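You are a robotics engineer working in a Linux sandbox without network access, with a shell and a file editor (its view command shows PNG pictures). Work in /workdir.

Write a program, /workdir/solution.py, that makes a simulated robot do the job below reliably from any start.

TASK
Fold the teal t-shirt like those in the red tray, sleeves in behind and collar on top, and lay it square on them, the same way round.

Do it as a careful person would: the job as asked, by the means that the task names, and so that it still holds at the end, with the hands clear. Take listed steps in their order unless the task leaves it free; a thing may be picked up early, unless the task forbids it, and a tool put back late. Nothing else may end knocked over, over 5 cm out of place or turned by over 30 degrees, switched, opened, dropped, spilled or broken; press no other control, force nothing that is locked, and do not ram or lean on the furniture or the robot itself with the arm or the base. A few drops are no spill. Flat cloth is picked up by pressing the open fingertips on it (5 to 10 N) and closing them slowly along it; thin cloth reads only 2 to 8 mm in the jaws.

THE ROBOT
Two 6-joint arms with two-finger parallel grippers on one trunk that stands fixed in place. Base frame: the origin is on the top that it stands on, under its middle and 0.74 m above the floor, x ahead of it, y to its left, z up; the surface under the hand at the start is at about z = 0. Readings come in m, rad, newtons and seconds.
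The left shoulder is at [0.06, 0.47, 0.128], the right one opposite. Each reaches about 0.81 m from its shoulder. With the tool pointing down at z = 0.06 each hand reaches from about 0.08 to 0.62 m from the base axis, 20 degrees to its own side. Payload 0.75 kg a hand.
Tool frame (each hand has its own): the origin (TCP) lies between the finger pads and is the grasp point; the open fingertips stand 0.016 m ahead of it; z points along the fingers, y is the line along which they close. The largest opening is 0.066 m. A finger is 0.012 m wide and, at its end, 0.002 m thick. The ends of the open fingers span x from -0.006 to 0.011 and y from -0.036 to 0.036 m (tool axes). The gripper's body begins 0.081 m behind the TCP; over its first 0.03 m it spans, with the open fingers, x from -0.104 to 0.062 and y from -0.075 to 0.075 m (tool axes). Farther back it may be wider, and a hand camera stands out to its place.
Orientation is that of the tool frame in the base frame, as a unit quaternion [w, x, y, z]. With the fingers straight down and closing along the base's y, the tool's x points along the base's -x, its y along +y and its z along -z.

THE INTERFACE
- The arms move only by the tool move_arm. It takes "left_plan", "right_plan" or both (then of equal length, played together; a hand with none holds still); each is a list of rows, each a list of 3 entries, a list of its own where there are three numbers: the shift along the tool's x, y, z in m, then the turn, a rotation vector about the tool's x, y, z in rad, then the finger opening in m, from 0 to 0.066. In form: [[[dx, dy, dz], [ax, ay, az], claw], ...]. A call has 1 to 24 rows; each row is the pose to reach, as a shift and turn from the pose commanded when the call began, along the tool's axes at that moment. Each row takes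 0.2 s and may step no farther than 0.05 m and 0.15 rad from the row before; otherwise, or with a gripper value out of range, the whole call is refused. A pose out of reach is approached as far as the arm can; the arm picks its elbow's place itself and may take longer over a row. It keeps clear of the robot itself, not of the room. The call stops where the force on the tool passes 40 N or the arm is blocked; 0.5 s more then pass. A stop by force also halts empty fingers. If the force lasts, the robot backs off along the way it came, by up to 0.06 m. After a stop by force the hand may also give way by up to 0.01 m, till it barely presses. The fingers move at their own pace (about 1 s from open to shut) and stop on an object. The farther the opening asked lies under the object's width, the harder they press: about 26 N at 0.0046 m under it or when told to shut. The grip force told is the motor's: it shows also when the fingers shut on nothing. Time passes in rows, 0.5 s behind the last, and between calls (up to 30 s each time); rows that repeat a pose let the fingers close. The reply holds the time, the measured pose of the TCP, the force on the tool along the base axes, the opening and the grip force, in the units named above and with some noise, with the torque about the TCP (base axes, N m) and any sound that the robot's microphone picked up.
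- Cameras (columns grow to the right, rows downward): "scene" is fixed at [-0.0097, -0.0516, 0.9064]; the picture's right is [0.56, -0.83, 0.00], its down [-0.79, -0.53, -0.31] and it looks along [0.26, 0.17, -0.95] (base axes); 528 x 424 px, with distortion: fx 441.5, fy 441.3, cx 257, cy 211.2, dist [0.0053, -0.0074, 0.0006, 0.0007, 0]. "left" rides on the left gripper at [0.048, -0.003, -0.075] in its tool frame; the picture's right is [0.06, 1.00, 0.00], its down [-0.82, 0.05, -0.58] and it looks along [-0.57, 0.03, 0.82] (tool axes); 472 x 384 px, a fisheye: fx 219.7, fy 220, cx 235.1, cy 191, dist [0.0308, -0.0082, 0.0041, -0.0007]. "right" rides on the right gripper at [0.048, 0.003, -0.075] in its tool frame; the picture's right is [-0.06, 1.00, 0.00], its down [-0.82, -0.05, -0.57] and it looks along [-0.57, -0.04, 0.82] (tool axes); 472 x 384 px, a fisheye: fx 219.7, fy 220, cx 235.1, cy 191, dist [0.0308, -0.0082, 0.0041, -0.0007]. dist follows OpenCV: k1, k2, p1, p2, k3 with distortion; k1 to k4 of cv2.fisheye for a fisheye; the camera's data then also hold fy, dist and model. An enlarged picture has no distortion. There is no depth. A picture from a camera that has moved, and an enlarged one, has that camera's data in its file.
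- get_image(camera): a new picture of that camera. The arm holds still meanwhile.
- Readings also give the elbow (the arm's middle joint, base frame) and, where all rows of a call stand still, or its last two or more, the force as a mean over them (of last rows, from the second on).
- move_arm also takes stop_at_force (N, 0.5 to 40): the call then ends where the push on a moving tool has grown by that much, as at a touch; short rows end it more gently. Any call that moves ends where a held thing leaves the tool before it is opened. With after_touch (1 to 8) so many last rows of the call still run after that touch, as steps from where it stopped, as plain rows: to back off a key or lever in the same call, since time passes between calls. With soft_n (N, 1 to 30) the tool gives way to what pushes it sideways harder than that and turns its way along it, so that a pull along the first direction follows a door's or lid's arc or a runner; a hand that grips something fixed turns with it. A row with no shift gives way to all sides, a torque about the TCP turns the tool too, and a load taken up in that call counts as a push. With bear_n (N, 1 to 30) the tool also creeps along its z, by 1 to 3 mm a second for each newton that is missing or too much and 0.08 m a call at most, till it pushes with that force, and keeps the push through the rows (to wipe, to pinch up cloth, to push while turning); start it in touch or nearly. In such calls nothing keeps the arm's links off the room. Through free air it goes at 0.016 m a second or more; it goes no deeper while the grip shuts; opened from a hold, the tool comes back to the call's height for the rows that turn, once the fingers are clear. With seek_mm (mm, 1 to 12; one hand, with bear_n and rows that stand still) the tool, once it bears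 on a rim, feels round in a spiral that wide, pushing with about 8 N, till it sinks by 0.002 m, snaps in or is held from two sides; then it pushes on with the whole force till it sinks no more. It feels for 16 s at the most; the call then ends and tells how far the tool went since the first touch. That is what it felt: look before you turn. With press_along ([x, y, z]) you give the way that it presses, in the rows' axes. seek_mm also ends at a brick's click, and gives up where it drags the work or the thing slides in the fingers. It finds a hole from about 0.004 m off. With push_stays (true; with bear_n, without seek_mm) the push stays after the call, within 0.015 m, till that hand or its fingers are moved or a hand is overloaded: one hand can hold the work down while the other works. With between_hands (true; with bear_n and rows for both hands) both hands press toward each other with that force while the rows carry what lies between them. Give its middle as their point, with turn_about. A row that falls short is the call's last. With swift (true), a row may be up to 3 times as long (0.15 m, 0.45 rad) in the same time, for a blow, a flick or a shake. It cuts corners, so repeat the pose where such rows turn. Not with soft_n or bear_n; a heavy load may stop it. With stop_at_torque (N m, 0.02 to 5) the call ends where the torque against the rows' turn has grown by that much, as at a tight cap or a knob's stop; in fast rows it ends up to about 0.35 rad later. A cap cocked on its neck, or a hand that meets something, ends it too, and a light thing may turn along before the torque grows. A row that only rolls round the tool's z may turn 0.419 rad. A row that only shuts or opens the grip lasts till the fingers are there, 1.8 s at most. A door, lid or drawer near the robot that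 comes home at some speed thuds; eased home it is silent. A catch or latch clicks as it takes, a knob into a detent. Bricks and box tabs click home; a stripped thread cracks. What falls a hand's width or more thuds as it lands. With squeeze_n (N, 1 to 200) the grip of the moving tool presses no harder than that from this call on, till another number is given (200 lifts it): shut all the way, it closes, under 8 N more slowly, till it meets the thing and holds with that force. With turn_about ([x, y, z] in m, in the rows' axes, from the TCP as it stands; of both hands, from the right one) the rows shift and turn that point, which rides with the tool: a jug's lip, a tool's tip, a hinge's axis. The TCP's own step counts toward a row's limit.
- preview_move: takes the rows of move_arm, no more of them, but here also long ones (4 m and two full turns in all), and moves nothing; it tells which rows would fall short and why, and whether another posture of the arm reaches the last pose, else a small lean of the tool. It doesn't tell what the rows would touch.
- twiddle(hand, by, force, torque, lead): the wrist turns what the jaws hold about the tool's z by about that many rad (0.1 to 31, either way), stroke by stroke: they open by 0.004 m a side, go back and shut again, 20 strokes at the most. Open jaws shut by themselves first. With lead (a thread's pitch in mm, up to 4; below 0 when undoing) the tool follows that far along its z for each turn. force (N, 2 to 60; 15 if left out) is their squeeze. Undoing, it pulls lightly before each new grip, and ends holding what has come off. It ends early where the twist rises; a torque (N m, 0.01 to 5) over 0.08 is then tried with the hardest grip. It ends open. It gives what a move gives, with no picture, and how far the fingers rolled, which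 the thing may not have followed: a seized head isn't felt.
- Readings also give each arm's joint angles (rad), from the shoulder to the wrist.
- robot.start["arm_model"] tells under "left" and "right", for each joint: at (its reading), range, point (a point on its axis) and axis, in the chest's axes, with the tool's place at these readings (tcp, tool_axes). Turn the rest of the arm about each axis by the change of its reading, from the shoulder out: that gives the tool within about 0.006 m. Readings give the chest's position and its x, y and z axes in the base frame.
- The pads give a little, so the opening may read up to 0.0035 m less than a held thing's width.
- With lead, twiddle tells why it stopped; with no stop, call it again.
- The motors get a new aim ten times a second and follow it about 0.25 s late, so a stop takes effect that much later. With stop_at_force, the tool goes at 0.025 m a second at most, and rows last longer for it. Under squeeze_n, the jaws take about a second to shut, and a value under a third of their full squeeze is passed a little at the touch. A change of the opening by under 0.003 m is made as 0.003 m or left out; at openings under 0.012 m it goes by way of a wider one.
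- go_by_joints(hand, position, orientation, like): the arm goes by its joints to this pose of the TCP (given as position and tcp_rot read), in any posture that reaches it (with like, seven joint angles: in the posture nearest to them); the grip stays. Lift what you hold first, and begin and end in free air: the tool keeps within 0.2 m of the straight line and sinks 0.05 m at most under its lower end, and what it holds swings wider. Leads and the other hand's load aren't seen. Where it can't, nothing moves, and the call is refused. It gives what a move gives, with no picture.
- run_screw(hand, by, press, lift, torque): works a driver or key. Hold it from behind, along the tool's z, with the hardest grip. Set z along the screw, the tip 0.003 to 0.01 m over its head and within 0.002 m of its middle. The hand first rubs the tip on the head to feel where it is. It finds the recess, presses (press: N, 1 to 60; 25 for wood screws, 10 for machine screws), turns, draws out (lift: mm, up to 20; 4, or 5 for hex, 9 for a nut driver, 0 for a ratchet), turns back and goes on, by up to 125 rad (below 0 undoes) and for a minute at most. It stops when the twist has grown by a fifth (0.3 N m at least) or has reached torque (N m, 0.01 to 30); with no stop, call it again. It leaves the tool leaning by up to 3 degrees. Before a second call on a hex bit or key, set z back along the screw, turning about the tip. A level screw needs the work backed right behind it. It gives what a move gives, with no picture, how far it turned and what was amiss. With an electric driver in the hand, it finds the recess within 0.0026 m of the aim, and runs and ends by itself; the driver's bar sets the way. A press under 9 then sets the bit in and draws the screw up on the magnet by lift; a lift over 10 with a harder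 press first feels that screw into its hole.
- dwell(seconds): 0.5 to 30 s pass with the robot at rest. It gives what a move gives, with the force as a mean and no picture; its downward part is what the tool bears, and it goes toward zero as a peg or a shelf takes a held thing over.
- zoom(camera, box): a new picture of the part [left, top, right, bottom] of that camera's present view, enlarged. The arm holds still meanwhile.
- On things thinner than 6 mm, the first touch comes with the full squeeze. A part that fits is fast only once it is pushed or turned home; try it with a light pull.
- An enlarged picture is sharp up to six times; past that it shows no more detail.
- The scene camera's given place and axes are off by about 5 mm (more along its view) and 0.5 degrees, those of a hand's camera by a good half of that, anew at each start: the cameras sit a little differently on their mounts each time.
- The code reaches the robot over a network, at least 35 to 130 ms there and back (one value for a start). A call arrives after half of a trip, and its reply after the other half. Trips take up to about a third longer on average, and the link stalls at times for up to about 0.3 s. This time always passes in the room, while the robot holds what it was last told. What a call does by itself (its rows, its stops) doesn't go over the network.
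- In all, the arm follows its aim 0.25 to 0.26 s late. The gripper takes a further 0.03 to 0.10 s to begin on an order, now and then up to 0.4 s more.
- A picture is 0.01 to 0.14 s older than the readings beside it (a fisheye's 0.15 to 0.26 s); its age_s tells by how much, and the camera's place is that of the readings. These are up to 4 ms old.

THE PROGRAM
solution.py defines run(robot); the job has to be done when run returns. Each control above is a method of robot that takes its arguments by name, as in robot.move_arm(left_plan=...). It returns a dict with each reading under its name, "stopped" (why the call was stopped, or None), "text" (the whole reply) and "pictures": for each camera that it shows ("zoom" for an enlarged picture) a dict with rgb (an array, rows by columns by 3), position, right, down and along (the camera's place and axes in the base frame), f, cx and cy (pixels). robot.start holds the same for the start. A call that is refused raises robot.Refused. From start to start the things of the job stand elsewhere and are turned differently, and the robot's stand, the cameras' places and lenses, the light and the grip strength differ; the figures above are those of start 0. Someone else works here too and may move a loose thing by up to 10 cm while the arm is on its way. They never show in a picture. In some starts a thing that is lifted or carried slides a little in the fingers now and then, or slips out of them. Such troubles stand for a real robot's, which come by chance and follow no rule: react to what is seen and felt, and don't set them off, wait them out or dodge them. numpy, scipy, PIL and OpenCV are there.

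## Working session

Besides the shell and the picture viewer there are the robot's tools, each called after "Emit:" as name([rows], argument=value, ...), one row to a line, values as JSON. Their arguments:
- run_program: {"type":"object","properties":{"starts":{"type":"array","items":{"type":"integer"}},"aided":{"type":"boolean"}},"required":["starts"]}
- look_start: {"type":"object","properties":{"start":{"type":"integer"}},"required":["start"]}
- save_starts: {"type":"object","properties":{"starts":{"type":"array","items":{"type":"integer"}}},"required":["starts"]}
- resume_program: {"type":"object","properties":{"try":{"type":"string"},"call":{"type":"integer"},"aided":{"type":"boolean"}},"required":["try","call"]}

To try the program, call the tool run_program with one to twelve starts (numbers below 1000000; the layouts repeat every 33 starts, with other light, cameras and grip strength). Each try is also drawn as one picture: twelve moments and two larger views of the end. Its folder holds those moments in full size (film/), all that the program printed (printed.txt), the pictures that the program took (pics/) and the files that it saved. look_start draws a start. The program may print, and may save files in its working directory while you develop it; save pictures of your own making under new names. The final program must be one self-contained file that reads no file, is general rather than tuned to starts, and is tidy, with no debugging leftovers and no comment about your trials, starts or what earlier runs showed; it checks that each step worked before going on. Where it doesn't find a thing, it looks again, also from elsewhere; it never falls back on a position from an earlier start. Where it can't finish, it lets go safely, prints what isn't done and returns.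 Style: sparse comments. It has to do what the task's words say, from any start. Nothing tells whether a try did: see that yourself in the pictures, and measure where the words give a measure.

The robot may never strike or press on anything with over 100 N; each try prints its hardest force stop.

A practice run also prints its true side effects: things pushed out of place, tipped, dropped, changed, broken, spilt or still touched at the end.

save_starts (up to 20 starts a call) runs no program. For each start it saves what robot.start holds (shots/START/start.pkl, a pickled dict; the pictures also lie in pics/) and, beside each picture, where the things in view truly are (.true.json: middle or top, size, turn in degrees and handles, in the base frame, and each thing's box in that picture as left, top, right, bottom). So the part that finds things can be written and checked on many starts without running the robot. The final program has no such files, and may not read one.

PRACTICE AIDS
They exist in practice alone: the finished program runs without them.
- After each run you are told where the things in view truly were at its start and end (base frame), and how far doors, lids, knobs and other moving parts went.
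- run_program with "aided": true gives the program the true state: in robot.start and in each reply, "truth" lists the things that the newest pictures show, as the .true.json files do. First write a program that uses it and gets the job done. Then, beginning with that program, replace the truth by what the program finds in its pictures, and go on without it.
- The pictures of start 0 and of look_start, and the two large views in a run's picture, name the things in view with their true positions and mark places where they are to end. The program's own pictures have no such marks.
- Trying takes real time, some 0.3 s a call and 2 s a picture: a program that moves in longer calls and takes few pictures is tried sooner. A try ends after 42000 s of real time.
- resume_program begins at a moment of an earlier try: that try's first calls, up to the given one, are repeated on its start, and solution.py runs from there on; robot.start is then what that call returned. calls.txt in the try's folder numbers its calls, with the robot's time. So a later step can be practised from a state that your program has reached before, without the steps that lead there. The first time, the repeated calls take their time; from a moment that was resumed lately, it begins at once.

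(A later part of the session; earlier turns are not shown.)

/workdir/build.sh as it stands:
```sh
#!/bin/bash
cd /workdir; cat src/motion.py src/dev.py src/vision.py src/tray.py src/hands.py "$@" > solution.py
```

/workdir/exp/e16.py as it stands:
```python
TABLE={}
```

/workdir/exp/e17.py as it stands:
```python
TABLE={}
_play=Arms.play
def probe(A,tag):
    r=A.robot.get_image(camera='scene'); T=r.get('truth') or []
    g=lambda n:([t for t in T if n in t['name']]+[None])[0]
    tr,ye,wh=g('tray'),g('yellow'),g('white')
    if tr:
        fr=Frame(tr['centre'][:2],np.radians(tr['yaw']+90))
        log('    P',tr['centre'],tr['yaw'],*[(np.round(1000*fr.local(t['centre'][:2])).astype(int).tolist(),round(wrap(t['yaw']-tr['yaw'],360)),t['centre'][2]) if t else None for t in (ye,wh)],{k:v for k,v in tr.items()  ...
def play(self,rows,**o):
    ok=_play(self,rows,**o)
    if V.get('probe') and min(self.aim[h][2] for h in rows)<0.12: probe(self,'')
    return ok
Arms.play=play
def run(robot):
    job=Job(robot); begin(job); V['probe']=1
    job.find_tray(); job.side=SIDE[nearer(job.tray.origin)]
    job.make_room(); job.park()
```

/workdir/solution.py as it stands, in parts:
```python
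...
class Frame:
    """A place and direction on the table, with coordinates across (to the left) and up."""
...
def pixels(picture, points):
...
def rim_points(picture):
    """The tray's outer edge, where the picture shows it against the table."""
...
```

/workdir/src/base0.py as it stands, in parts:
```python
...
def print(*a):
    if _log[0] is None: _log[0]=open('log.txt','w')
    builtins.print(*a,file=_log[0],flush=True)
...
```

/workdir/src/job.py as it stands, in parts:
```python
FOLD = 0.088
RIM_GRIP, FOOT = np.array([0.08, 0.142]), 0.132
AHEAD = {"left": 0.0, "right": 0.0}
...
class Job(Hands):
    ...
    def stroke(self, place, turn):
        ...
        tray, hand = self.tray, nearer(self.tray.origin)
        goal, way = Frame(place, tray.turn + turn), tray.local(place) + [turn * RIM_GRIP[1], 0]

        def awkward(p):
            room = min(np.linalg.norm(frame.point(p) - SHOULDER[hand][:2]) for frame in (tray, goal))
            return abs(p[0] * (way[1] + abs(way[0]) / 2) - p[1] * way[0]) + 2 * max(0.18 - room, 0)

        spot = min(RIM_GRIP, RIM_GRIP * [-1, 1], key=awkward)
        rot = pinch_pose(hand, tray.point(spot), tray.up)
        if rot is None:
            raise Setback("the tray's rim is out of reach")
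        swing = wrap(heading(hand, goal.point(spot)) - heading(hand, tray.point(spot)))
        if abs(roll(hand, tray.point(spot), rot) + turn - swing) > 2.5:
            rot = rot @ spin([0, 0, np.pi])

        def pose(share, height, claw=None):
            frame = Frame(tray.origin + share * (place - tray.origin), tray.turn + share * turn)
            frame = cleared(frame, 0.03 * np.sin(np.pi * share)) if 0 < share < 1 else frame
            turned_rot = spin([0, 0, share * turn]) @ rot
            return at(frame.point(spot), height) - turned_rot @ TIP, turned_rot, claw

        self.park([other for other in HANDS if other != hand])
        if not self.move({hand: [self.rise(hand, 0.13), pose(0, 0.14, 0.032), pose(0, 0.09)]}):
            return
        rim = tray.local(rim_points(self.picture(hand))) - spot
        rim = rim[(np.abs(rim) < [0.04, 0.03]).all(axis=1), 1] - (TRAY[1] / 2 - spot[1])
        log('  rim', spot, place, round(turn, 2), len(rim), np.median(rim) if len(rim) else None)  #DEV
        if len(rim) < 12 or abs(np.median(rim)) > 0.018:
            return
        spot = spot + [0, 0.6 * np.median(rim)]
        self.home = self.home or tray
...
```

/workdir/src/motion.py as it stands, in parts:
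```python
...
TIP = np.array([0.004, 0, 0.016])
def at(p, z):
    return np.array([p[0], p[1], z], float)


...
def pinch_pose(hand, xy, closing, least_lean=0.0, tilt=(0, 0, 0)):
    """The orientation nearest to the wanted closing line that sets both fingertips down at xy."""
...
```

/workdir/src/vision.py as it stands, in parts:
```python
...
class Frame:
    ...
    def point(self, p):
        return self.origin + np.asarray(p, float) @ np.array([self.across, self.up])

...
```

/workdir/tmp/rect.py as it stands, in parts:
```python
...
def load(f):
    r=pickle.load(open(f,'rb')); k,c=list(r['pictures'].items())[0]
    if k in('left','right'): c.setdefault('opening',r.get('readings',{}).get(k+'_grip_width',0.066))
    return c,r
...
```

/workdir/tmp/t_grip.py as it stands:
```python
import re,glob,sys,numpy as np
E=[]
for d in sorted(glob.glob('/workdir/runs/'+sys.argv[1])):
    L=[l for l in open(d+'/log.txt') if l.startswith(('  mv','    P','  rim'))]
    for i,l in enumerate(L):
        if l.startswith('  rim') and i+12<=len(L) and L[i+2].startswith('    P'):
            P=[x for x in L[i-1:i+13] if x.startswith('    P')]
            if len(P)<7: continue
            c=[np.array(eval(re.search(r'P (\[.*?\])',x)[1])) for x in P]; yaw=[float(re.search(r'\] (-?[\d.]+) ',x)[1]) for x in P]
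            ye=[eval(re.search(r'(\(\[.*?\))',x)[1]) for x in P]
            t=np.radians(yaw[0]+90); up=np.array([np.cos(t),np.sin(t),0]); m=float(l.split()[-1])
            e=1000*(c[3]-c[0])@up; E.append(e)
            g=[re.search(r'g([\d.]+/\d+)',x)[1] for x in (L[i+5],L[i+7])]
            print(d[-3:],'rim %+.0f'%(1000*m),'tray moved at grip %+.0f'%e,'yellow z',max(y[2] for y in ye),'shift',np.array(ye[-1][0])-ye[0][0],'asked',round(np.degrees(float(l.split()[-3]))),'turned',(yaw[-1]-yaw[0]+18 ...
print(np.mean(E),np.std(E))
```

```bash
cd /workdir; python3 - <<'E'
s=open('src/job.py').read()
s=s.replace("RIM_GRIP, FOOT = np.array([0.08, 0.142]), 0.132","RIM_GRIP, RIM_LEAN, FOOT = np.array([0.08, 0.145]), 0.2, 0.132")
s=s.replace("2 * max(0.18 - room, 0)","2 * max(0.19 - room, 0)")
s=s.replace("""        rot = pinch_pose(hand, tray.point(spot), tray.up)
""","""        # The hand leans outward, which keeps the back of its inner finger off the pile.
        rot = pinch_pose(hand, tray.point(spot), tray.up, tilt=RIM_LEAN * at(tray.across, 0))
""")
s=s.replace("return at(frame.point(spot), height) - turned_rot @ TIP, turned_rot, claw","return at(frame.point(spot + [0, RIM_LEAN * height]), height) - turned_rot @ TIP, turned_rot, claw")
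s=s.replace("pose(0, 0.14, 0.032), pose(0, 0.09)","pose(0, 0.14, 0.028), pose(0, 0.09)")
open('src/job.py','w').write(s)
E
./build.sh src/job.py exp/common3.py exp/e16.py; timeout 560 python3 tmp/fake.py 2 23 26 27 0 7 15 17 2>&1 | tail -20
```

```text
2 ok 209 short: [] 0 roll (np.float64(1.39), 'left', [0.15, -0.03, 0.06], 64) bend (np.float64(0.32), 'right', [0.17, -0.16, 0.04], 131)
23 ok 206 short: [] 0 roll (np.float64(1.41), 'left', [0.15, -0.05, 0.12], 68) bend (np.float64(0.33), 'right', [0.17, -0.16, 0.04], 130)
26 ok 239 short: [] 0 roll (np.float64(1.4), 'left', [0.15, -0.05, 0.12], 93) bend (np.float64(0.33), 'right', [0.17, -0.16, 0.04], 166)
27 ok 236 short: [] 0 roll (np.float64(1.4), 'left', [0.15, -0.03, 0.06], 86) bend (np.float64(0.32), 'right', [0.17, -0.17, 0.04], 159)
0 ok 411 short: [] 0 roll (np.float64(2.72), 'right', [0.19, -0.26, 0.15], 335) bend (np.float64(0.31), 'left', [0.18, 0.17, 0.04], 281)
7 ok 425 short: [] 0 roll (np.float64(2.69), 'right', [0.18, 0.17, 0.38], 147) bend (np.float64(0.32), 'left', [0.17, 0.17, 0.04], 287)
15 ok 417 short: [] 0 roll (np.float64(2.7), 'right', [0.18, 0.18, 0.38], 146) bend (np.float64(0.32), 'left', [0.17, 0.17, 0.04], 283)
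17 ok 205 short: [] 0 roll (np.float64(1.56), 'right', [0.38, -0.1, 0.15], 6) bend (np.float64(0.32), 'right', [0.17, -0.17, 0.04], 131)
```

```bash
cd /workdir; sed -i 's/    job.make_room(); job.park()/    job.slide_tray(Frame((0.36, job.side * 0.26), np.pi), 0.025); job.put_tray_back(); job.park(); final(job)/' exp/e17.py; tail -4 exp/e17.py; ./build.sh src/job.py exp/common3.py exp/e17.py
```

```text
def run(robot):
    job=Job(robot); begin(job); V['probe']=1
    job.find_tray(); job.side=SIDE[nearer(job.tray.origin)]
    job.slide_tray(Frame((0.36, job.side * 0.26), np.pi), 0.025); job.put_tray_back(); job.park(); final(job)
```

Emit:
run_program(starts=[429,436,444,431,452,455], aided=true)

```text
start 429: the program crashed; ended at 396 s after 432 calls; force stops 0; side effects: pile tray was pushed out of place; picture: runs/024_start429/film.png
truly, at the start (base frame, m): teal t-shirt middle [0.205, 0.037, 0.032], its own corners (two of the hem, then the upper outer ends) [[0.126, 0.032, 0.001], [0.198, 0.041, 0.001], [0.255, -0.061, 0.001], [0.149, 0.114, 0.001]], the middle of its top edge [0.289, 0.015, 0.005], 21% lying open; folded yellow t-shirt middle [0.162, -0.238, 0.035], turned -97.0 degrees; folded white t-shirt middle [0.161, -0.24, 0.014], turned -99.0 degrees; red linen tray middle [0.16, -0.234, 0.007], turned -98.0 degrees
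truly, at the end (base frame, m): teal t-shirt middle [0.205, 0.037, 0.032], its own corners (two of the hem, then the upper outer ends) [[0.126, 0.032, 0.001], [0.198, 0.041, 0.001], [0.255, -0.061, 0.001], [0.149, 0.114, 0.001]], the middle of its top edge [0.289, 0.015, 0.005], 21% lying open; folded yellow t-shirt middle [0.347, -0.262, 0.035], turned 99.0 degrees; folded white t-shirt middle [0.347, -0.271, 0.014], turned 97.0 degrees; red linen tray middle [0.351, -0.265, 0.007], turned 98.0 degrees
Traceback (most recent call last):
  File "solution.py", line 1233, in run
    job.slide_tray(Frame((0.36, job.side * 0.26), np.pi), 0.025); job.put_tray_back(); job.park(); final(job)
                                                                  ~~~~~~~~~~~~~~~~~^^
  File "solution.py", line 919, in put_tray_back
    self.slide_tray(Frame(self.home.origin + 0.014 * away, self.home.turn), 0.022)
    ~~~~~~~~~~~~~~~^^^^^^^^^^^^^^^^^^^^^^^^^^^^^^^^^^^^^^^^^^^^^^^^^^^^^^^^^^^^^^^
  File "solution.py", line 910, in slide_tray
    raise Setback("the tray could not be slid into place")
<run_path>.Setback: the tray could not be slid into place

start 436: the program ran to its end; ended at 170 s after 170 calls; force stops 0; side effects: none; picture: runs/024_start436/film.png
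truly, at the start (base frame, m): teal t-shirt middle [0.22, 0.065, 0.032], its own corners (two of the hem, then the upper outer ends) [[0.146, 0.093, 0.001], [0.216, 0.071, 0.001], [0.226, -0.045, 0.001], [0.201, 0.158, 0.001]], the middle of its top edge [0.288, 0.011, 0.005], 21% lying open; folded yellow t-shirt middle [0.189, -0.217, 0.035], turned -77.0 degrees; folded white t-shirt middle [0.188, -0.208, 0.014], turned -79.0 degrees; red linen tray middle [0.186, -0.215, 0.007], turned -78.0 degrees
truly, at the end (base frame, m): teal t-shirt middle [0.22, 0.065, 0.032], its own corners (two of the hem, then the upper outer ends) [[0.146, 0.093, 0.001], [0.216, 0.071, 0.001], [0.225, -0.044, 0.001], [0.201, 0.158, 0.001]], the middle of its top edge [0.288, 0.011, 0.005], 21% lying open; folded yellow t-shirt middle [0.199, -0.191, 0.035], turned -78.0 degrees; folded white t-shirt middle [0.198, -0.182, 0.014], turned -81.0 degrees; red linen tray middle [0.194, -0.189, 0.007], turned -80.0 degrees

start 444: the program ran to its end; ended at 166 s after 170 calls; force stops 0; side effects: none; picture: runs/024_start444/film.png
truly, at the start (base frame, m): teal t-shirt middle [0.225, 0.056, 0.032], its own corners (two of the hem, then the upper outer ends) [[0.146, 0.062, 0.001], [0.219, 0.06, 0.001], [0.261, -0.049, 0.001], [0.182, 0.14, 0.001]], the middle of its top edge [0.305, 0.022, 0.005], 21% lying open; folded yellow t-shirt middle [0.185, -0.22, 0.035], turned -78.0 degrees; folded white t-shirt middle [0.184, -0.21, 0.014], turned -80.0 degrees; red linen tray middle [0.182, -0.217, 0.007], turned -79.0 degrees
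truly, at the end (base frame, m): teal t-shirt middle [0.225, 0.056, 0.032], its own corners (two of the hem, then the upper outer ends) [[0.146, 0.062, 0.001], [0.219, 0.06, 0.001], [0.265, -0.045, 0.001], [0.182, 0.14, 0.001]], the middle of its top edge [0.305, 0.022, 0.005], 20% lying open; folded yellow t-shirt middle [0.189, -0.203, 0.035], turned -82.0 degrees; folded white t-shirt middle [0.189, -0.194, 0.014], turned -84.0 degrees; red linen tray middle [0.185, -0.2, 0.007], turned -83.0 degrees

start 431: the program crashed; ended at 139 s after 118 calls; force stops 0; side effects: none; picture: runs/024_start431/film.png
truly, at the start (base frame, m): teal t-shirt middle [0.281, -0.073, 0.032], its own corners (two of the hem, then the upper outer ends) [[0.36, -0.076, 0.001], [0.287, -0.077, 0.001], [0.242, 0.03, 0.001], [0.328, -0.155, 0.001]], the middle of its top edge [0.2, -0.042, 0.005], 21% lying open; folded yellow t-shirt middle [0.313, 0.336, 0.035], turned 81.0 degrees; folded white t-shirt middle [0.315, 0.338, 0.014], turned 78.0 degrees; red linen tray middle [0.316, 0.333, 0.007], turned 80.0 degrees
truly, at the end (base frame, m): teal t-shirt middle [0.281, -0.073, 0.032], its own corners (two of the hem, then the upper outer ends) [[0.36, -0.076, 0.001], [0.287, -0.077, 0.001], [0.242, 0.03, 0.001], [0.328, -0.155, 0.001]], the middle of its top edge [0.2, -0.042, 0.005], 21% lying open; folded yellow t-shirt middle [0.313, 0.336, 0.035], turned 81.0 degrees; folded white t-shirt middle [0.315, 0.338, 0.014], turned 78.0 degrees; red linen tray middle [0.316, 0.333, 0.007], turned 80.0 degrees
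Traceback (most recent call last):
  File "solution.py", line 1233, in run
    job.slide_tray(Frame((0.36, job.side * 0.26), np.pi), 0.025); job.put_tray_back(); job.park(); final(job)
    ~~~~~~~~~~~~~~^^^^^^^^^^^^^^^^^^^^^^^^^^^^^^^^^^^^^^^^^^^^^^
  File "solution.py", line 910, in slide_tray
    raise Setback("the tray could not be slid into place")
<run_path>.Setback: the tray could not be slid into place

start 452: the program ran to its end; ended at 47 s after 50 calls; force stops 0; side effects: none; picture: runs/024_start452/film.png
truly, at the start (base frame, m): teal t-shirt middle [0.351, 0.033, 0.032], its own corners (two of the hem, then the upper outer ends) [[0.429, 0.014, 0.001], [0.357, 0.027, 0.001], [0.333, 0.142, 0.001], [0.382, -0.057, 0.001]], the middle of its top edge [0.278, 0.079, 0.005], 21% lying open; folded yellow t-shirt middle [0.337, 0.394, 0.035], turned 110.0 degrees; folded white t-shirt middle [0.339, 0.389, 0.014], turned 108.0 degrees; red linen tray middle [0.341, 0.392, 0.007], turned 109.0 degrees
truly, at the end (base frame, m): teal t-shirt middle [0.351, 0.033, 0.032], its own corners (two of the hem, then the upper outer ends) [[0.429, 0.014, 0.001], [0.357, 0.027, 0.001], [0.333, 0.141, 0.001], [0.382, -0.057, 0.001]], the middle of its top edge [0.278, 0.079, 0.005], 21% lying open; folded yellow t-shirt middle [0.355, 0.382, 0.035], turned 113.0 degrees; folded white t-shirt middle [0.358, 0.379, 0.014], turned 110.0 degrees; red linen tray middle [0.359, 0.38, 0.007], turned 111.0 degrees

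start 455: the program crashed; ended at 116 s after 118 calls; force stops 0; side effects: none; picture: runs/024_start455/film.png
truly, at the start (base frame, m): teal t-shirt middle [0.283, -0.013, 0.032], its own corners (two of the hem, then the upper outer ends) [[0.361, -0.026, 0.001], [0.289, -0.018, 0.001], [0.256, 0.094, 0.001], [0.32, -0.1, 0.001]], the middle of its top edge [0.206, 0.027, 0.005], 21% lying open; folded yellow t-shirt middle [0.308, 0.33, 0.035], turned 119.0 degrees; folded white t-shirt middle [0.312, 0.331, 0.014], turned 116.0 degrees; red linen tray middle [0.312, 0.328, 0.007], turned 118.0 degrees
truly, at the end (base frame, m): teal t-shirt middle [0.283, -0.013, 0.032], its own corners (two of the hem, then the upper outer ends) [[0.361, -0.026, 0.001], [0.289, -0.018, 0.001], [0.256, 0.094, 0.001], [0.32, -0.1, 0.001]], the middle of its top edge [0.206, 0.027, 0.005], 21% lying open; folded yellow t-shirt middle [0.308, 0.33, 0.035], turned 119.0 degrees; folded white t-shirt middle [0.312, 0.331, 0.014], turned 116.0 degrees; red linen tray middle [0.312, 0.328, 0.007], turned 118.0 degrees
Traceback (most recent call last):
  File "solution.py", line 1233, in run
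    job.slide_tray(Frame((0.36, job.side * 0.26), np.pi), 0.025); job.put_tray_back(); job.park(); final(job)
    ~~~~~~~~~~~~~~^^^^^^^^^^^^^^^^^^^^^^^^^^^^^^^^^^^^^^^^^^^^^^
  File "solution.py", line 910, in slide_tray
    raise Setback("the tray could not be slid into place")
<run_path>.Setback: the tray could not be slid into place
```

```bash
cd /workdir; python3 tmp/t_grip.py '024_*'; for s in 431 455; do echo == $s; grep -v TEXT runs/024_start$s/log.txt | cut -c1-170 | head -34; done
```

```text
429 rim +4 tray moved at grip +1 yellow z 0.035 shift [1 0] asked -17 turned -13.0 ['5.7/32', '5.4/32'] z 0.019
429 rim +11 tray moved at grip -0 yellow z 0.035 shift [0 1] asked -66 turned -60.0 ['5.4/32', '5.1/32'] z 0.019
429 rim +6 tray moved at grip -1 yellow z 0.035 shift [ 0 -1] asked -66 turned -28.0 ['5.4/32', '5.1/32'] z 0.02
429 rim -2 tray moved at grip +0 yellow z 0.035 shift [0 1] asked -66 turned -41.0 ['5.4/32', '5.1/32'] z 0.021
429 rim +9 tray moved at grip +3 yellow z 0.035 shift [0 0] asked -35 turned -29.0 ['5.7/32', '5.7/32'] z 0.019
429 rim +10 tray moved at grip +7 yellow z 0.035 shift [-1  0] asked 66 turned 7.0 ['5.7/32', '5.4/32'] z 0.019
436 rim +2 tray moved at grip +2 yellow z 0.035 shift [0 0] asked 17 turned 18.0 ['5.9/33', '5.8/33'] z 0.018
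436 rim -4 tray moved at grip +1 yellow z 0.035 shift [0 0] asked 66 turned 61.0 ['5.8/33', '5.8/33'] z 0.018
436 rim +7 tray moved at grip +1 yellow z 0.035 shift [0 1] asked 66 turned 62.0 ['5.5/33', '5.4/34'] z 0.019
436 rim +1 tray moved at grip +0 yellow z 0.035 shift [0 0] asked 32 turned 30.0 ['5.3/33', '5.0/34'] z 0.02
436 rim +1 tray moved at grip -1 yellow z 0.035 shift [0 0] asked -66 turned -63.0 ['5.2/33', '5.3/33'] z 0.02
436 rim +4 tray moved at grip +1 yellow z 0.035 shift [1 0] asked -66 turned -63.0 ['5.3/33', '5.5/33'] z 0.02
436 rim +4 tray moved at grip -1 yellow z 0.035 shift [-1  0] asked -50 turned -45.0 ['5.5/33', '5.8/33'] z 0.019
436 rim -2 tray moved at grip +1 yellow z 0.035 shift [0 1] asked 1 turned -2.0 ['5.8/33', '5.8/34'] z 0.018
444 rim -0 tray moved at grip +1 yellow z 0.035 shift [1 1] asked 17 turned 16.0 ['5.5/24', '5.5/24'] z 0.02
444 rim -1 tray moved at grip +1 yellow z 0.035 shift [-1  0] asked 66 turned 60.0 ['5.5/24', '5.8/24'] z 0.02
444 rim -4 tray moved at grip +4 yellow z 0.035 shift [1 0] asked 66 turned 62.0 ['5.5/25', '5.8/24'] z 0.02
444 rim -5 tray moved at grip +5 yellow z 0.035 shift [1 1] asked 36 turned 32.0 ['5.8/24', '5.5/25'] z 0.019
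444 rim -2 tray moved at grip +6 yellow z 0.035 shift [-1 -1] asked -66 turned -63.0 ['5.8/24', '5.8/24'] z 0.019
444 rim -8 tray moved at grip +1 yellow z 0.035 shift [0 0] asked -66 turned -62.0 ['5.8/24', '5.8/24'] z 0.019
444 rim -4 tray moved at grip +3 yellow z 0.035 shift [-1 -1] asked -49 turned -43.0 ['5.8/24', '6.2/24'] z 0.02
444 rim +1 tray moved at grip -0 yellow z 0.035 shift [1 2] asked -3 turned -6.0 ['5.5/24', '5.5/24'] z 0.02
452 rim +6 tray moved at grip +1 yellow z 0.035 shift [0 0] asked -24 turned -19.0 ['5.6/33', '5.6/33'] z 0.019
452 rim +4 tray moved at grip +1 yellow z 0.035 shift [0 0] asked 24 turned 21.0 ['5.6/33', '5.6/33'] z 0.02
1.4826526767699362 2.068481109766875
== 431
  mv1 t=2.2 w=10 n=8  | l [0.248, 0.481, 0.2] e[-3, 1, 0] r1 F[2, 1, 2] g65.9/0 | r [0.25, -0.521, 0.202] e[0, -1, 2] r1 F[3, -2, 1] g65.9/0
  mv2 t=3.0 w=14 n=0  | l [0.248, 0.48, 0.198] e[-2, 0, -2] r0 F[0, 1, 0] g65.9/0
  mv3 t=3.8 w=17 n=0  | r [0.25, -0.52, 0.198] e[0, 0, -2] r1 F[0, -1, 2] g65.9/0
  pic1 call4 scene
  mv5 t=5.6 w=27 n=5  | l [0.312, 0.349, 0.341] e[-1, 2, -9] r1 F[-2, 1, -4] g65.9/0
  pic2 call6 left
  tray [0.318 0.33 ] 169.8 [ 1.299 -0.064  0.589  0.455  0.103 -0.24  -0.868  0.105  0.316 -0.454 -0.102 -0.266] [449, 409] 0.92
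  TRAY err [ 2.327 -2.577] -0.2 [0.316, 0.333, 0.007] 80.0
  mv7 t=9.2 w=40 n=11  | l [0.14, 0.277, 0.109] e[0, 0, 3] r0 F[-1, 0, 3] g27.9/0
    P [0.316, 0.333, 0.007] 80.0 ([-2, 3], 1, 0.035) ([-5, 2], -2, 0.014) {'tilt': 0} T [-0.02, 0.08, 0.01] 
  pic3 call8 left
  rim [0.08  0.145] [0.36 0.26] 0.24 22 0.021317811062975936
  mv9 t=12.7 w=55 n=13  | l [0.247, 0.479, 0.196] e[-3, -1, -4] r1 F[-2, 0, -2] g27.9/0
  mv10 t=13.4 w=59 n=0  | l [0.248, 0.48, 0.196] e[-3, 0, -4] r1 F[-2, -1, -2] g27.9/0
  pic4 call11 scene
  mv12 t=15.3 w=66 n=5  | l [0.306, 0.337, 0.345] e[0, 0, -5] r1 F[-2, 1, -3] g65.9/0
  pic5 call13 left
  tray [0.319 0.331] 169.7 [ 1.336 -0.081  0.623  0.496  0.147 -0.333 -0.71   0.066  0.326 -0.496 -0.146 -0.345] [461, 406] 0.94
  TRAY err [ 2.547 -1.519] -0.3 [0.316, 0.333, 0.007] 80.0
  mv14 t=18.5 w=81 n=10  | l [0.138, 0.278, 0.107] e[-2, -1, 1] r0 F[0, -2, 2] g27.9/0
    P [0.316, 0.333, 0.007] 80.0 ([-2, 3], 1, 0.035) ([-5, 2], -2, 0.014) {'tilt': 0} T [0.01, 0.05, -0.05] 
  pic6 call15 left
  rim [0.08  0.145] [0.36 0.26] 0.24 23 0.021634222308910683
  mv16 t=22.1 w=98 n=13  | l [0.247, 0.479, 0.196] e[-3, -1, -4] r1 F[-2, 0, -2] g27.9/0
  mv17 t=22.9 w=101 n=0  | l [0.247, 0.48, 0.196] e[-3, 0, -4] r1 F[-2, 0, -1] g27.9/0
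  pic7 call18 scene
  mv19 t=24.7 w=109 n=5  | l [0.31, 0.336, 0.344] e[4, -2, -6] r1 F[-3, 2, -3] g65.9/0
  pic8 call20 left
  tray [0.318 0.331] 169.7 [ 1.367 -0.06   0.718  0.461  0.098 -0.357 -0.801  0.142  0.293 -0.461 -0.098 -0.219] [448, 414] 0.91
  TRAY err [ 2.396 -1.929] -0.3 [0.316, 0.333, 0.007] 80.0
  mv21 t=28.1 w=124 n=10  | l [0.136, 0.279, 0.102] e[-3, 1, -3] r0 F[0, 0, 2] g27.9/0
    P [0.316, 0.333, 0.007] 80.0 ([-2, 3], 1, 0.035) ([-5, 2], -2, 0.014) {'tilt': 0} T [-0.05, 0.01, -0.02] 
  pic9 call22 left
  rim [0.08  0.145] [0.36 0.26] 0.24 22 0.02146465772121743
== 455
  mv1 t=2.4 w=11 n=9  | l [0.249, 0.477, 0.201] e[-1, -3, 1] r0 F[3, 1, 1] g65.9/0 | r [0.251, -0.518, 0.199] e[1, 2, -1] r1 F[2, -1, 2] g65.9/0
  mv2 t=3.2 w=14 n=0  | l [0.249, 0.48, 0.199] e[-1, 0, -1] r0 F[0, 0, 1] g65.9/0
  mv3 t=4.0 w=18 n=0  | r [0.25, -0.52, 0.197] e[0, 0, -3] r1 F[3, -1, 1] g65.9/0
  pic1 call4 scene
  mv5 t=5.8 w=25 n=5  | l [0.291, 0.336, 0.346] e[2, 5, -4] r1 F[-2, 0, -4] g65.9/0
  pic2 call6 left
  tray [0.309 0.327] 27.9 [-0.968 -0.52   0.01  -1.301 -0.83  -1.532  0.209 -0.352 -0.412  1.302  0.83  -2.114] [398, 258] 0.81
  TRAY err [-3.006 -1.206] -0.1 [0.312, 0.328, 0.007] 118.0
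  mv7 t=8.5 w=39 n=7  | l [0.197, 0.174, 0.109] e[-5, -1, 3] r0 F[0, -1, 2] g27.9/0
    P [0.312, 0.328, 0.007] 118.0 ([-4, 3], 1, 0.035) ([-3, -1], -2, 0.014) {'tilt': 0} T [0.09, 0.11, -0.02] 
  pic3 call8 left
  rim [0.08  0.145] [0.36 0.26] -0.57 21 -0.02635130982311301
  mv9 t=11.2 w=52 n=9  | l [0.248, 0.477, 0.196] e[-2, -3, -5] r1 F[-2, 0, -2] g27.9/0
  mv10 t=12.0 w=56 n=0  | l [0.248, 0.48, 0.196] e[-2, -1, -4] r1 F[-2, -1, -3] g27.9/0
  pic4 call11 scene
  mv12 t=13.7 w=62 n=5  | l [0.299, 0.333, 0.344] e[2, -1, -6] r1 F[-3, 1, -3] g65.9/0
  pic5 call13 left
  tray [0.31  0.324] 27.9 [-1.154 -0.619  0.016 -1.38  -0.648 -1.549 -0.009 -0.432 -0.481  1.38   0.649 -2.026] [384, 258] 0.78
  TRAY err [-1.905 -3.791] -0.1 [0.312, 0.328, 0.007] 118.0
  mv14 t=16.3 w=75 n=7  | l [0.202, 0.17, 0.105] e[-1, -2, -1] r0 F[1, 0, 1] g27.9/0
    P [0.312, 0.328, 0.007] 118.0 ([-4, 3], 1, 0.035) ([-3, -1], -2, 0.014) {'tilt': 0} T [0.03, 0.02, 0.02] 
  pic6 call15 left
  rim [0.08  0.145] [0.36 0.26] -0.57 23 -0.02631350955843824
  mv16 t=19.2 w=87 n=9  | l [0.246, 0.477, 0.196] e[-4, -3, -5] r1 F[-2, 0, -3] g27.9/0
  mv17 t=19.9 w=89 n=0  | l [0.246, 0.48, 0.195] e[-4, -1, -5] r1 F[-3, 0, -2] g27.9/0
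  pic7 call18 scene
  mv19 t=21.7 w=98 n=5  | l [0.296, 0.333, 0.344] e[-2, 2, -6] r1 F[-3, 2, -4] g65.9/0
  pic8 call20 left
  tray [0.309 0.324] 27.9 [-1.065 -0.583  0.123 -1.313 -0.661 -1.706 -0.029 -0.383 -0.467  1.313  0.662 -2.012] [394, 258] 0.8
  TRAY err [-2.63  -3.939] -0.1 [0.312, 0.328, 0.007] 118.0
  mv21 t=24.3 w=109 n=7  | l [0.198, 0.169, 0.105] e[-4, -3, 0] r1 F[0, -1, 2] g27.9/0
    P [0.312, 0.328, 0.007] 118.0 ([-4, 3], 1, 0.035) ([-3, -1], -2, 0.014) {'tilt': 0} T [0.03, 0.0, -0.02] 
  pic9 call22 left
  rim [0.08  0.145] [0.36 0.26] -0.57 21 -0.02712758366479516
```

```bash
cd /workdir; for s in 429 431 436 444 452 455; do echo == $s; grep "  rim" runs/024_start$s/log.txt | cut -c1-120; done
```

```text
== 429
  rim [-0.08   0.145] [ 0.36 -0.26] -0.3 51 0.003791490850927892
  rim [-0.08   0.145] [ 0.36 -0.26] -1.15 46 0.011324447035703802
  rim [-0.08   0.145] [ 0.36 -0.26] -1.15 50 0.005679556634637567
  rim [-0.08   0.145] [ 0.36 -0.26] -1.15 34 -0.004728298571712697
  rim [-0.08   0.145] [ 0.36 -0.26] -1.15 34 -0.005739063509233852
  rim [-0.08   0.145] [ 0.36 -0.26] -1.15 28 -0.007836934967683382
  rim [-0.08   0.145] [ 0.36 -0.26] -1.15 33 -0.005216272935392008
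  rim [0.08  0.145] [ 0.36 -0.26] -1.15 38 -0.0015770169646303345
  rim [-0.08   0.145] [ 0.36 -0.26] -0.61 40 0.009377585041038847
  rim [0.08  0.145] [ 0.36 -0.26] 1.15 39 0.009714973066316523
  rim [0.08  0.145] [ 0.36 -0.26] 1.15 40 0.007988571725411966
  rim [0.08  0.145] [ 0.36 -0.26] 1.15 41 0.008023795703447911
  rim [0.08  0.145] [ 0.36 -0.26] 1.15 39 0.009133664525386026
  rim [0.08  0.145] [ 0.36 -0.26] 1.15 39 0.008541186994774047
  rim [0.08  0.145] [ 0.36 -0.26] 1.15 39 0.007662514272377796
  rim [0.08  0.145] [ 0.36 -0.26] 1.15 41 0.008988727632564503
  rim [0.08  0.145] [ 0.36 -0.26] 1.15 37 0.009000155839664181
  rim [0.08  0.145] [ 0.36 -0.26] 1.15 38 0.008092166013557181
  rim [0.08  0.145] [ 0.36 -0.26] 1.15 40 0.007091796239708084
  rim [0.08  0.145] [ 0.36 -0.26] 1.15 40 0.00884006366855862
  rim [0.08  0.145] [ 0.36 -0.26] 1.15 41 0.008534755523091131
  rim [0.08  0.145] [ 0.36 -0.26] 1.15 40 0.007474247169923717
  rim [0.08  0.145] [ 0.36 -0.26] 1.15 37 0.009386613314360581
== 431
  rim [0.08  0.145] [0.36 0.26] 0.24 22 0.021317811062975936
  rim [0.08  0.145] [0.36 0.26] 0.24 23 0.021634222308910683
  rim [0.08  0.145] [0.36 0.26] 0.24 22 0.02146465772121743
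  rim [0.08  0.145] [0.36 0.26] 0.24 22 0.021578372310708763
  rim [0.08  0.145] [0.36 0.26] 0.24 23 0.02127619997191732
  rim [0.08  0.145] [0.36 0.26] 0.24 23 0.021027893582305862
  rim [0.08  0.145] [0.36 0.26] 0.24 20 0.021243493368876973
  rim [0.08  0.145] [0.36 0.26] 0.24 23 0.02104722426927902
  rim [0.08  0.145] [0.36 0.26] 0.24 23 0.02117478693368316
  rim [0.08  0.145] [0.36 0.26] 0.24 22 0.021264941058939946
  rim [0.08  0.145] [0.36 0.26] 0.24 21 0.020250668745923517
  rim [0.08  0.145] [0.36 0.26] 0.24 24 0.02121787991500769
  rim [0.08  0.145] [0.36 0.26] 0.24 21 0.022298835832655267
  rim [0.08  0.145] [0.36 0.26] 0.24 25 0.021417859651449045
== 436
  rim [-0.08   0.145] [ 0.36 -0.26] 0.3 39 0.0024333354590820866
  rim [0.08  0.145] [ 0.36 -0.26] 1.15 24 -0.0040817453274841625
  rim [0.08  0.145] [ 0.36 -0.26] 1.15 46 0.0068610620375879755
  rim [0.08  0.145] [ 0.36 -0.26] 0.55 42 0.0006446007703426321
  rim [-0.08   0.145] [ 0.36 -0.26] -1.15 40 0.0009343665659758138
  rim [-0.08   0.145] [ 0.36 -0.26] -1.15 40 0.003581512073806095
  rim [-0.08   0.145] [ 0.36 -0.26] -0.87 29 0.003930160254749571
  rim [-0.08   0.145] [ 0.184 -0.19 ] 0.01 39 -0.0019006205004217236
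== 444
  rim [-0.08   0.145] [ 0.36 -0.26] 0.3 38 -0.00011994111756777337
  rim [0.08  0.145] [ 0.36 -0.26] 1.15 23 -0.0010020109404861866
  rim [0.08  0.145] [ 0.36 -0.26] 1.15 45 -0.004334518251621455
  rim [0.08  0.145] [ 0.36 -0.26] 0.62 35 -0.005113271791003626
  rim [-0.08   0.145] [ 0.36 -0.26] -1.15 38 -0.0016081744075251703
  rim [-0.08   0.145] [ 0.36 -0.26] -1.15 37 -0.00750580953895616
  rim [-0.08   0.145] [ 0.36 -0.26] -0.86 21 -0.004470093413023374
  rim [-0.08   0.145] [ 0.179 -0.2  ] -0.05 38 0.0009367685191808139
== 452
  rim [0.08  0.145] [0.36 0.26] -0.42 43 0.005797245310070337
  rim [0.08  0.145] [0.357 0.387] 0.42 40 0.004474300867552433
== 455
  rim [0.08  0.145] [0.36 0.26] -0.57 21 -0.02635130982311301
  rim [0.08  0.145] [0.36 0.26] -0.57 23 -0.02631350955843824
  rim [0.08  0.145] [0.36 0.26] -0.57 21 -0.02712758366479516
  rim [0.08  0.145] [0.36 0.26] -0.57 22 -0.027824457850165386
  rim [0.08  0.145] [0.36 0.26] -0.57 21 -0.027195624212324576
  rim [0.08  0.145] [0.36 0.26] -0.57 21 -0.026124611745597395
  rim [0.08  0.145] [0.36 0.26] -0.57 22 -0.02557443005937278
  rim [0.08  0.145] [0.36 0.26] -0.57 22 -0.02719615213610766
  rim [0.08  0.145] [0.36 0.26] -0.57 21 -0.02655066895312752
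  rim [0.08  0.145] [0.36 0.26] -0.57 22 -0.025701515621379498
  rim [0.08  0.145] [0.36 0.26] -0.57 19 -0.027908958091362845
  rim [0.08  0.145] [0.36 0.26] -0.57 23 -0.026736580591290665
  rim [0.08  0.145] [0.36 0.26] -0.57 21 -0.025086736140407656
  rim [0.08  0.145] [0.36 0.26] -0.57 23 -0.02746732722837604
```

```bash
cd /workdir; grep -v TEXT runs/024_start429/log.txt | grep -v "^  pic\|^  tray" | awk '/  rim/{n++} n>=3&&n<=4 || n>=10&&n<=11' | cut -c1-150 | head -90
```

```text
  rim [-0.08   0.145] [ 0.36 -0.26] -1.15 50 0.005679556634637567
  mv35 t=48.4 w=248 n=4  | r [0.289, -0.42, 0.02] e[-1, -1, 4] r0 F[-7, -4, 23] g26.7/0
    P [0.343, -0.267, 0.007] -171.0 ([-3, 4], 2, 0.035) ([6, 4], -1, 0.014) {'tilt': 0} T [-0.37, 0.25, 0.02] 
  mv36 t=49.2 w=252 n=1  | r [0.289, -0.42, 0.02] e[0, 0, -1] r0 F[4, -1, 7] g27.0/0
    P [0.343, -0.267, 0.007] -171.0 ([-3, 4], 2, 0.035) ([6, 4], -1, 0.014) {'tilt': 0} T [-0.07, -0.03, -0.01] 
  mv37 t=50.5 w=260 n=1  | r [0.289, -0.42, 0.02] e[0, 0, 0] r2 F[1, -1, 8] g5.4/32
    P [0.344, -0.266, 0.007] -171.0 ([-4, 3], 1, 0.035) ([6, 4], -1, 0.014) {'tilt': 0} T [-0.25, 0.07, -0.21] 
  mv38 t=52.1 w=273 n=9  | r [0.22, -0.368, 0.021] e[29, -87, -1] r34 F[4, 0, 3] g5.1/32
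    P [0.343, -0.259, 0.007] 161.0 ([-4, 4], 2, 0.035) ([0, 1], -1, 0.014) {'tilt': 0} T [-0.23, 0.43, 0.23] 
  mv39 t=53.1 w=279 n=1  | r [0.218, -0.368, 0.02] e[-2, -1, -1] r1 F[2, 1, 0] g18.1/0
    P [0.343, -0.259, 0.007] 161.0 ([-3, 3], 2, 0.035) ([0, 0], -1, 0.014) {'tilt': 0} T [-0.08, 0.11, 0.03] 
  mv40 t=54.2 w=283 n=2  | r [0.211, -0.375, 0.055] e[-4, 1, -4] r0 F[1, 0, -3] g18.1/0
    P [0.343, -0.259, 0.007] 161.0 ([-3, 3], 2, 0.035) ([0, 0], -1, 0.014) {'tilt': 0} T [0.04, -0.05, -0.03] 
  mv41 t=55.6 w=289 n=4  | r [0.213, -0.375, 0.22] e[2, -1, 0] r0 F[0, 0, -2] g18.1/0
  mv42 t=57.1 w=293 n=0  | r [0.248, -0.518, 0.196] e[-2, 2, -4] r1 F[-2, 0, -2] g18.1/0
  mv44 t=59.3 w=303 n=7  | r [0.326, -0.268, 0.344] e[0, -1, -6] r1 F[-2, -2, -4] g65.9/0
  TRAY err [-8.224  9.958] 0.6 [0.343, -0.259, 0.007] 161.0
  mv46 t=63.7 w=319 n=17  | r [0.201, -0.381, 0.106] e[-1, -1, 0] r0 F[0, 0, 2] g27.0/0
    P [0.343, -0.259, 0.007] 161.0 ([-3, 3], 2, 0.035) ([0, 0], -1, 0.014) {'tilt': 0} T [-0.04, 0.05, 0.04] 
  rim [-0.08   0.145] [ 0.36 -0.26] -1.15 34 -0.004728298571712697
  mv48 t=65.4 w=329 n=4  | r [0.208, -0.365, 0.029] e[-2, -5, 13] r0 F[1, 0, 2] g27.0/0
    P [0.343, -0.259, 0.007] 161.0 ([-3, 3], 2, 0.035) ([0, 0], -1, 0.014) {'tilt': 0} T [-0.08, 0.09, 0.03] 
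  mv49 t=66.2 w=333 n=1  | r [0.202, -0.37, 0.037] e[-6, -5, 8] r1 F[-1, 1, -4] g27.0/0
    P [0.343, -0.259, 0.007] 161.0 ([-3, 3], 2, 0.035) ([0, 0], -1, 0.014) {'tilt': 0} T [0.06, -0.07, -0.07] 
  mv50 t=67.4 w=338 n=1  | r [0.202, -0.371, 0.038] e[-6, -6, 8] r1 F[0, 0, -4] g0.0/25
    P [0.343, -0.259, 0.007] 161.0 ([-3, 3], 2, 0.035) ([0, 0], -1, 0.014) {'tilt': 0} T [0.02, -0.15, 0.01] 
  mv51 t=68.7 w=344 n=1  | r [0.202, -0.371, 0.038] e[-6, -6, 8] r1 F[0, 1, -3] g18.1/0
    P [0.343, -0.259, 0.007] 161.0 ([-3, 3], 2, 0.035) ([0, 0], -1, 0.014) {'tilt': 0} T [0.0, -0.1, -0.02] 
  mv52 t=69.7 w=348 n=2  | r [0.2, -0.377, 0.076] e[-5, -5, 7] r1 F[0, 1, -2] g18.1/0
    P [0.343, -0.259, 0.007] 161.0 ([-3, 3], 2, 0.035) ([0, 0], -1, 0.014) {'tilt': 0} T [0.07, -0.12, -0.02] 
  mv53 t=74.5 w=370 n=21  | r [0.246, -0.521, 0.208] e[-4, -1, 8] r1 F[-3, 0, -2] g18.1/0
  mv54 t=75.3 w=374 n=0  | r [0.249, -0.52, 0.2] e[-1, 0, 0] r0 F[0, 0, 2] g18.1/0
  mv56 t=77.5 w=384 n=7  | r [0.319, -0.261, 0.344] e[-1, -1, -6] r1 F[-4, -2, -3] g65.9/0
  TRAY err [-8.584  8.685] 0.6 [0.343, -0.259, 0.007] 161.0
  mv58 t=81.9 w=403 n=16  | r [0.201, -0.383, 0.107] e[-1, -1, 1] r0 F[1, 0, 2] g27.0/0
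    P [0.343, -0.259, 0.007] 161.0 ([-3, 3], 2, 0.035) ([0, 0], -1, 0.014) {'tilt': 0} T [-0.08, 0.06, 0.03] 
  rim [0.08  0.145] [ 0.36 -0.26] 1.15 39 0.009714973066316523
  mv122 t=171.7 w=856 n=4  | r [0.203, -0.335, 0.019] e[-1, -1, 3] r0 F[-7, -6, 26] g27.5/2
    P [0.36, -0.263, 0.007] 91.0 ([-3, 4], 1, 0.035) ([1, 3], -1, 0.014) {'tilt': 0} T [-0.06, 0.57, 0.06] 
  mv123 t=172.5 w=862 n=1  | r [0.203, -0.335, 0.019] e[0, 0, -1] r0 F[1, 1, 6] g27.0/0
    P [0.36, -0.263, 0.007] 91.0 ([-3, 4], 1, 0.035) ([1, 3], -1, 0.014) {'tilt': 0} T [0.2, 0.06, 0.1] 
  mv124 t=173.8 w=871 n=1  | r [0.203, -0.335, 0.019] e[-1, 0, -1] r2 F[3, 3, 2] g5.7/32
    P [0.353, -0.265, 0.007] 91.0 ([-3, 4], 1, 0.035) ([1, 2], -2, 0.014) {'tilt': 0} T [-0.09, 0.19, -0.26] 
  mv125 t=174.8 w=881 n=9  | r [0.212, -0.352, 0.019] e[-165, 83, -2] r61 F[0, 3, 2] g5.4/32
    P [0.351, -0.265, 0.007] 98.0 ([-4, 4], 1, 0.035) ([5, 5], -1, 0.014) {'tilt': 0} T [-0.34, 0.35, -0.25] 
  mv126 t=175.8 w=889 n=1  | r [0.212, -0.352, 0.019] e[0, 0, 0] r1 F[1, 1, 0] g18.6/0
    P [0.351, -0.265, 0.007] 98.0 ([-4, 4], 1, 0.035) ([5, 5], -1, 0.014) {'tilt': 0} T [0.01, 0.07, -0.03] 
  mv127 t=176.8 w=895 n=2  | r [0.203, -0.357, 0.055] e[-2, -4, -4] r0 F[1, 1, -3] g18.6/0
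    P [0.351, -0.265, 0.007] 98.0 ([-4, 4], 1, 0.035) ([5, 5], -1, 0.014) {'tilt': 0} T [0.08, -0.08, 0.01] 
  mv128 t=178.2 w=902 n=4  | r [0.202, -0.355, 0.218] e[-1, 1, -2] r0 F[1, 0, -2] g18.6/0
  mv129 t=180.8 w=912 n=0  | r [0.248, -0.519, 0.196] e[-2, 1, -4] r1 F[-2, 1, -2] g18.6/0
  mv131 t=183.0 w=921 n=7  | r [0.339, -0.261, 0.344] e[0, -1, -6] r1 F[-3, -3, -4] g65.9/0
  TRAY err [-4.228 13.807] 0.1 [0.351, -0.265, 0.007] 98.0
  mv133 t=187.5 w=943 n=16  | r [0.192, -0.358, 0.107] e[-2, 0, 1] r0 F[-1, 0, 2] g27.5/0
    P [0.351, -0.265, 0.007] 98.0 ([-4, 4], 1, 0.035) ([5, 5], -1, 0.014) {'tilt': 0} T [-0.08, 0.07, -0.06] 
  rim [0.08  0.145] [ 0.36 -0.26] 1.15 40 0.007988571725411966
  mv135 t=189.1 w=952 n=4  | r [0.203, -0.356, 0.029] e[-4, 0, 14] r1 F[0, 0, 3] g27.5/0
    P [0.351, -0.265, 0.007] 98.0 ([-4, 4], 1, 0.035) ([5, 5], -1, 0.014) {'tilt': 0} T [-0.07, 0.11, -0.02] 
  mv136 t=189.9 w=956 n=1  | r [0.197, -0.36, 0.038] e[-6, -4, 8] r1 F[0, 0, -4] g27.5/0
    P [0.351, -0.265, 0.007] 98.0 ([-4, 4], 1, 0.035) ([5, 5], -1, 0.014) {'tilt': 0} T [0.07, -0.09, 0.06] 
  mv137 t=191.1 w=963 n=1  | r [0.197, -0.36, 0.039] e[-6, -4, 9] r1 F[1, 1, -2] g0.0/21
    P [0.351, -0.265, 0.007] 98.0 ([-4, 4], 1, 0.035) ([5, 5], -1, 0.014) {'tilt': 0} T [-0.07, 0.01, 0.01] 
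  mv138 t=192.3 w=969 n=1  | r [0.196, -0.359, 0.04] e[-7, -3, 10] r1 F[1, 1, -4] g18.1/0
    P [0.351, -0.265, 0.007] 98.0 ([-4, 4], 1, 0.035) ([5, 5], -1, 0.014) {'tilt': 0} T [0.07, -0.14, 0.0] 
  mv139 t=193.4 w=974 n=2  | r [0.189, -0.361, 0.077] e[-6, -4, 8] r1 F[1, 1, -3] g18.1/0
    P [0.351, -0.265, 0.007] 98.0 ([-4, 4], 1, 0.035) ([5, 5], -1, 0.014) {'tilt': 0} T [0.07, -0.09, 0.06] 
  mv140 t=196.4 w=989 n=12  | r [0.245, -0.519, 0.21] e[-5, 1, 10] r1 F[-2, 1, -2] g18.1/0
  mv141 t=197.2 w=994 n=0  | r [0.249, -0.52, 0.2] e[-1, 0, 0] r1 F[-1, 0, 2] g18.1/0
  mv143 t=199.3 w=1005 n=7  | r [0.331, -0.265, 0.344] e[1, -1, -6] r1 F[-3, -2, -3] g65.9/0
  TRAY err [-4.053 12.405] 0.1 [0.351, -0.265, 0.007] 98.0
  mv145 t=203.7 w=1029 n=16  | r [0.191, -0.36, 0.107] e[-3, -1, 1] r0 F[0, 1, 2] g27.0/0
    P [0.351, -0.265, 0.007] 98.0 ([-4, 4], 1, 0.035) ([5, 5], -1, 0.014) {'tilt': 0} T [-0.05, 0.08, -0.01] 
```

```bash
cd /workdir; cat tmp/lib.py | head -40; rm -f tmp/v.png; python3 - <<'E'
import pickle,numpy as np,cv2,sys
sys.path.insert(0,'.')
import solution as S
ims=[]
for s,n in ((431,3),(455,3),(452,3),(429,30)):
    import glob
    f=glob.glob(f'runs/024_start{s}/r{n:03d}_*.pkl')[0]; r=pickle.load(open(f,'rb')); p=list(r['pictures'].values())[0]
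    im=p['rgb'].copy(); rim=S.rim_points(p); u,v=S.pixels(p,np.c_[rim,np.full(len(rim),.012)])
    for a,b in zip(u,v): cv2.circle(im,(int(a),int(b)),1,(0,255,0),-1)
    t=[t for t in r['truth'] if 'tray' in t['name']]
    if t:
        fr=S.Frame(t[0]['centre'][:2],np.radians(t[0]['yaw']+90)); C=S.TRAY*S.CORNERS
        P=np.concatenate([np.linspace(C[i],C[(i+1)%4],60) for i in range(4)]); u,v=S.pixels(p,np.c_[fr.point(P),np.full(len(P),.013)])
        for a,b in zip(u,v): cv2.circle(im,(int(a),int(b)),1,(0,0,255),-1)
    ims.append(cv2.resize(im,None,fx=1.4,fy=1.4)); print(f)
cv2.imwrite('tmp/v.png',np.vstack([np.hstack(ims[:2]),np.hstack(ims[2:])])[...,::-1])
E
```

```text
import sys,glob,pickle,json,time
sys.path.insert(0,'/workdir/tmp')
import rect
from rect import sheet,load
for _f in ('motion','vision'): exec(open(f'/workdir/src/{_f}.py').read())
def show(view,x0=0.03,x1=0.65,y0=-0.45,y1=0.3,res=0.002,name=''):
    im,to=rect.top(view.pictures[0],x0,x1,y0,y1,res,view.height)
    for p in view.pictures[1:]:
        im2,_=rect.top(p,x0,x1,y0,y1,res,view.height); m=im.sum(2)==0; im[m]=im2[m]
    for p in view.outline: cv2.circle(im,to(p),0,(255,255,255),-1)
    for p in view.cut: cv2.circle(im,to(p),1,(0,0,255),-1)
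    cv2.putText(im,name,(3,13),0,0.45,(255,255,255),1)
    return im,to
runs/024_start431/r003_left.pkl
runs/024_start455/r003_left.pkl
runs/024_start452/r003_left.pkl
runs/024_start429/r030_right.pkl
```

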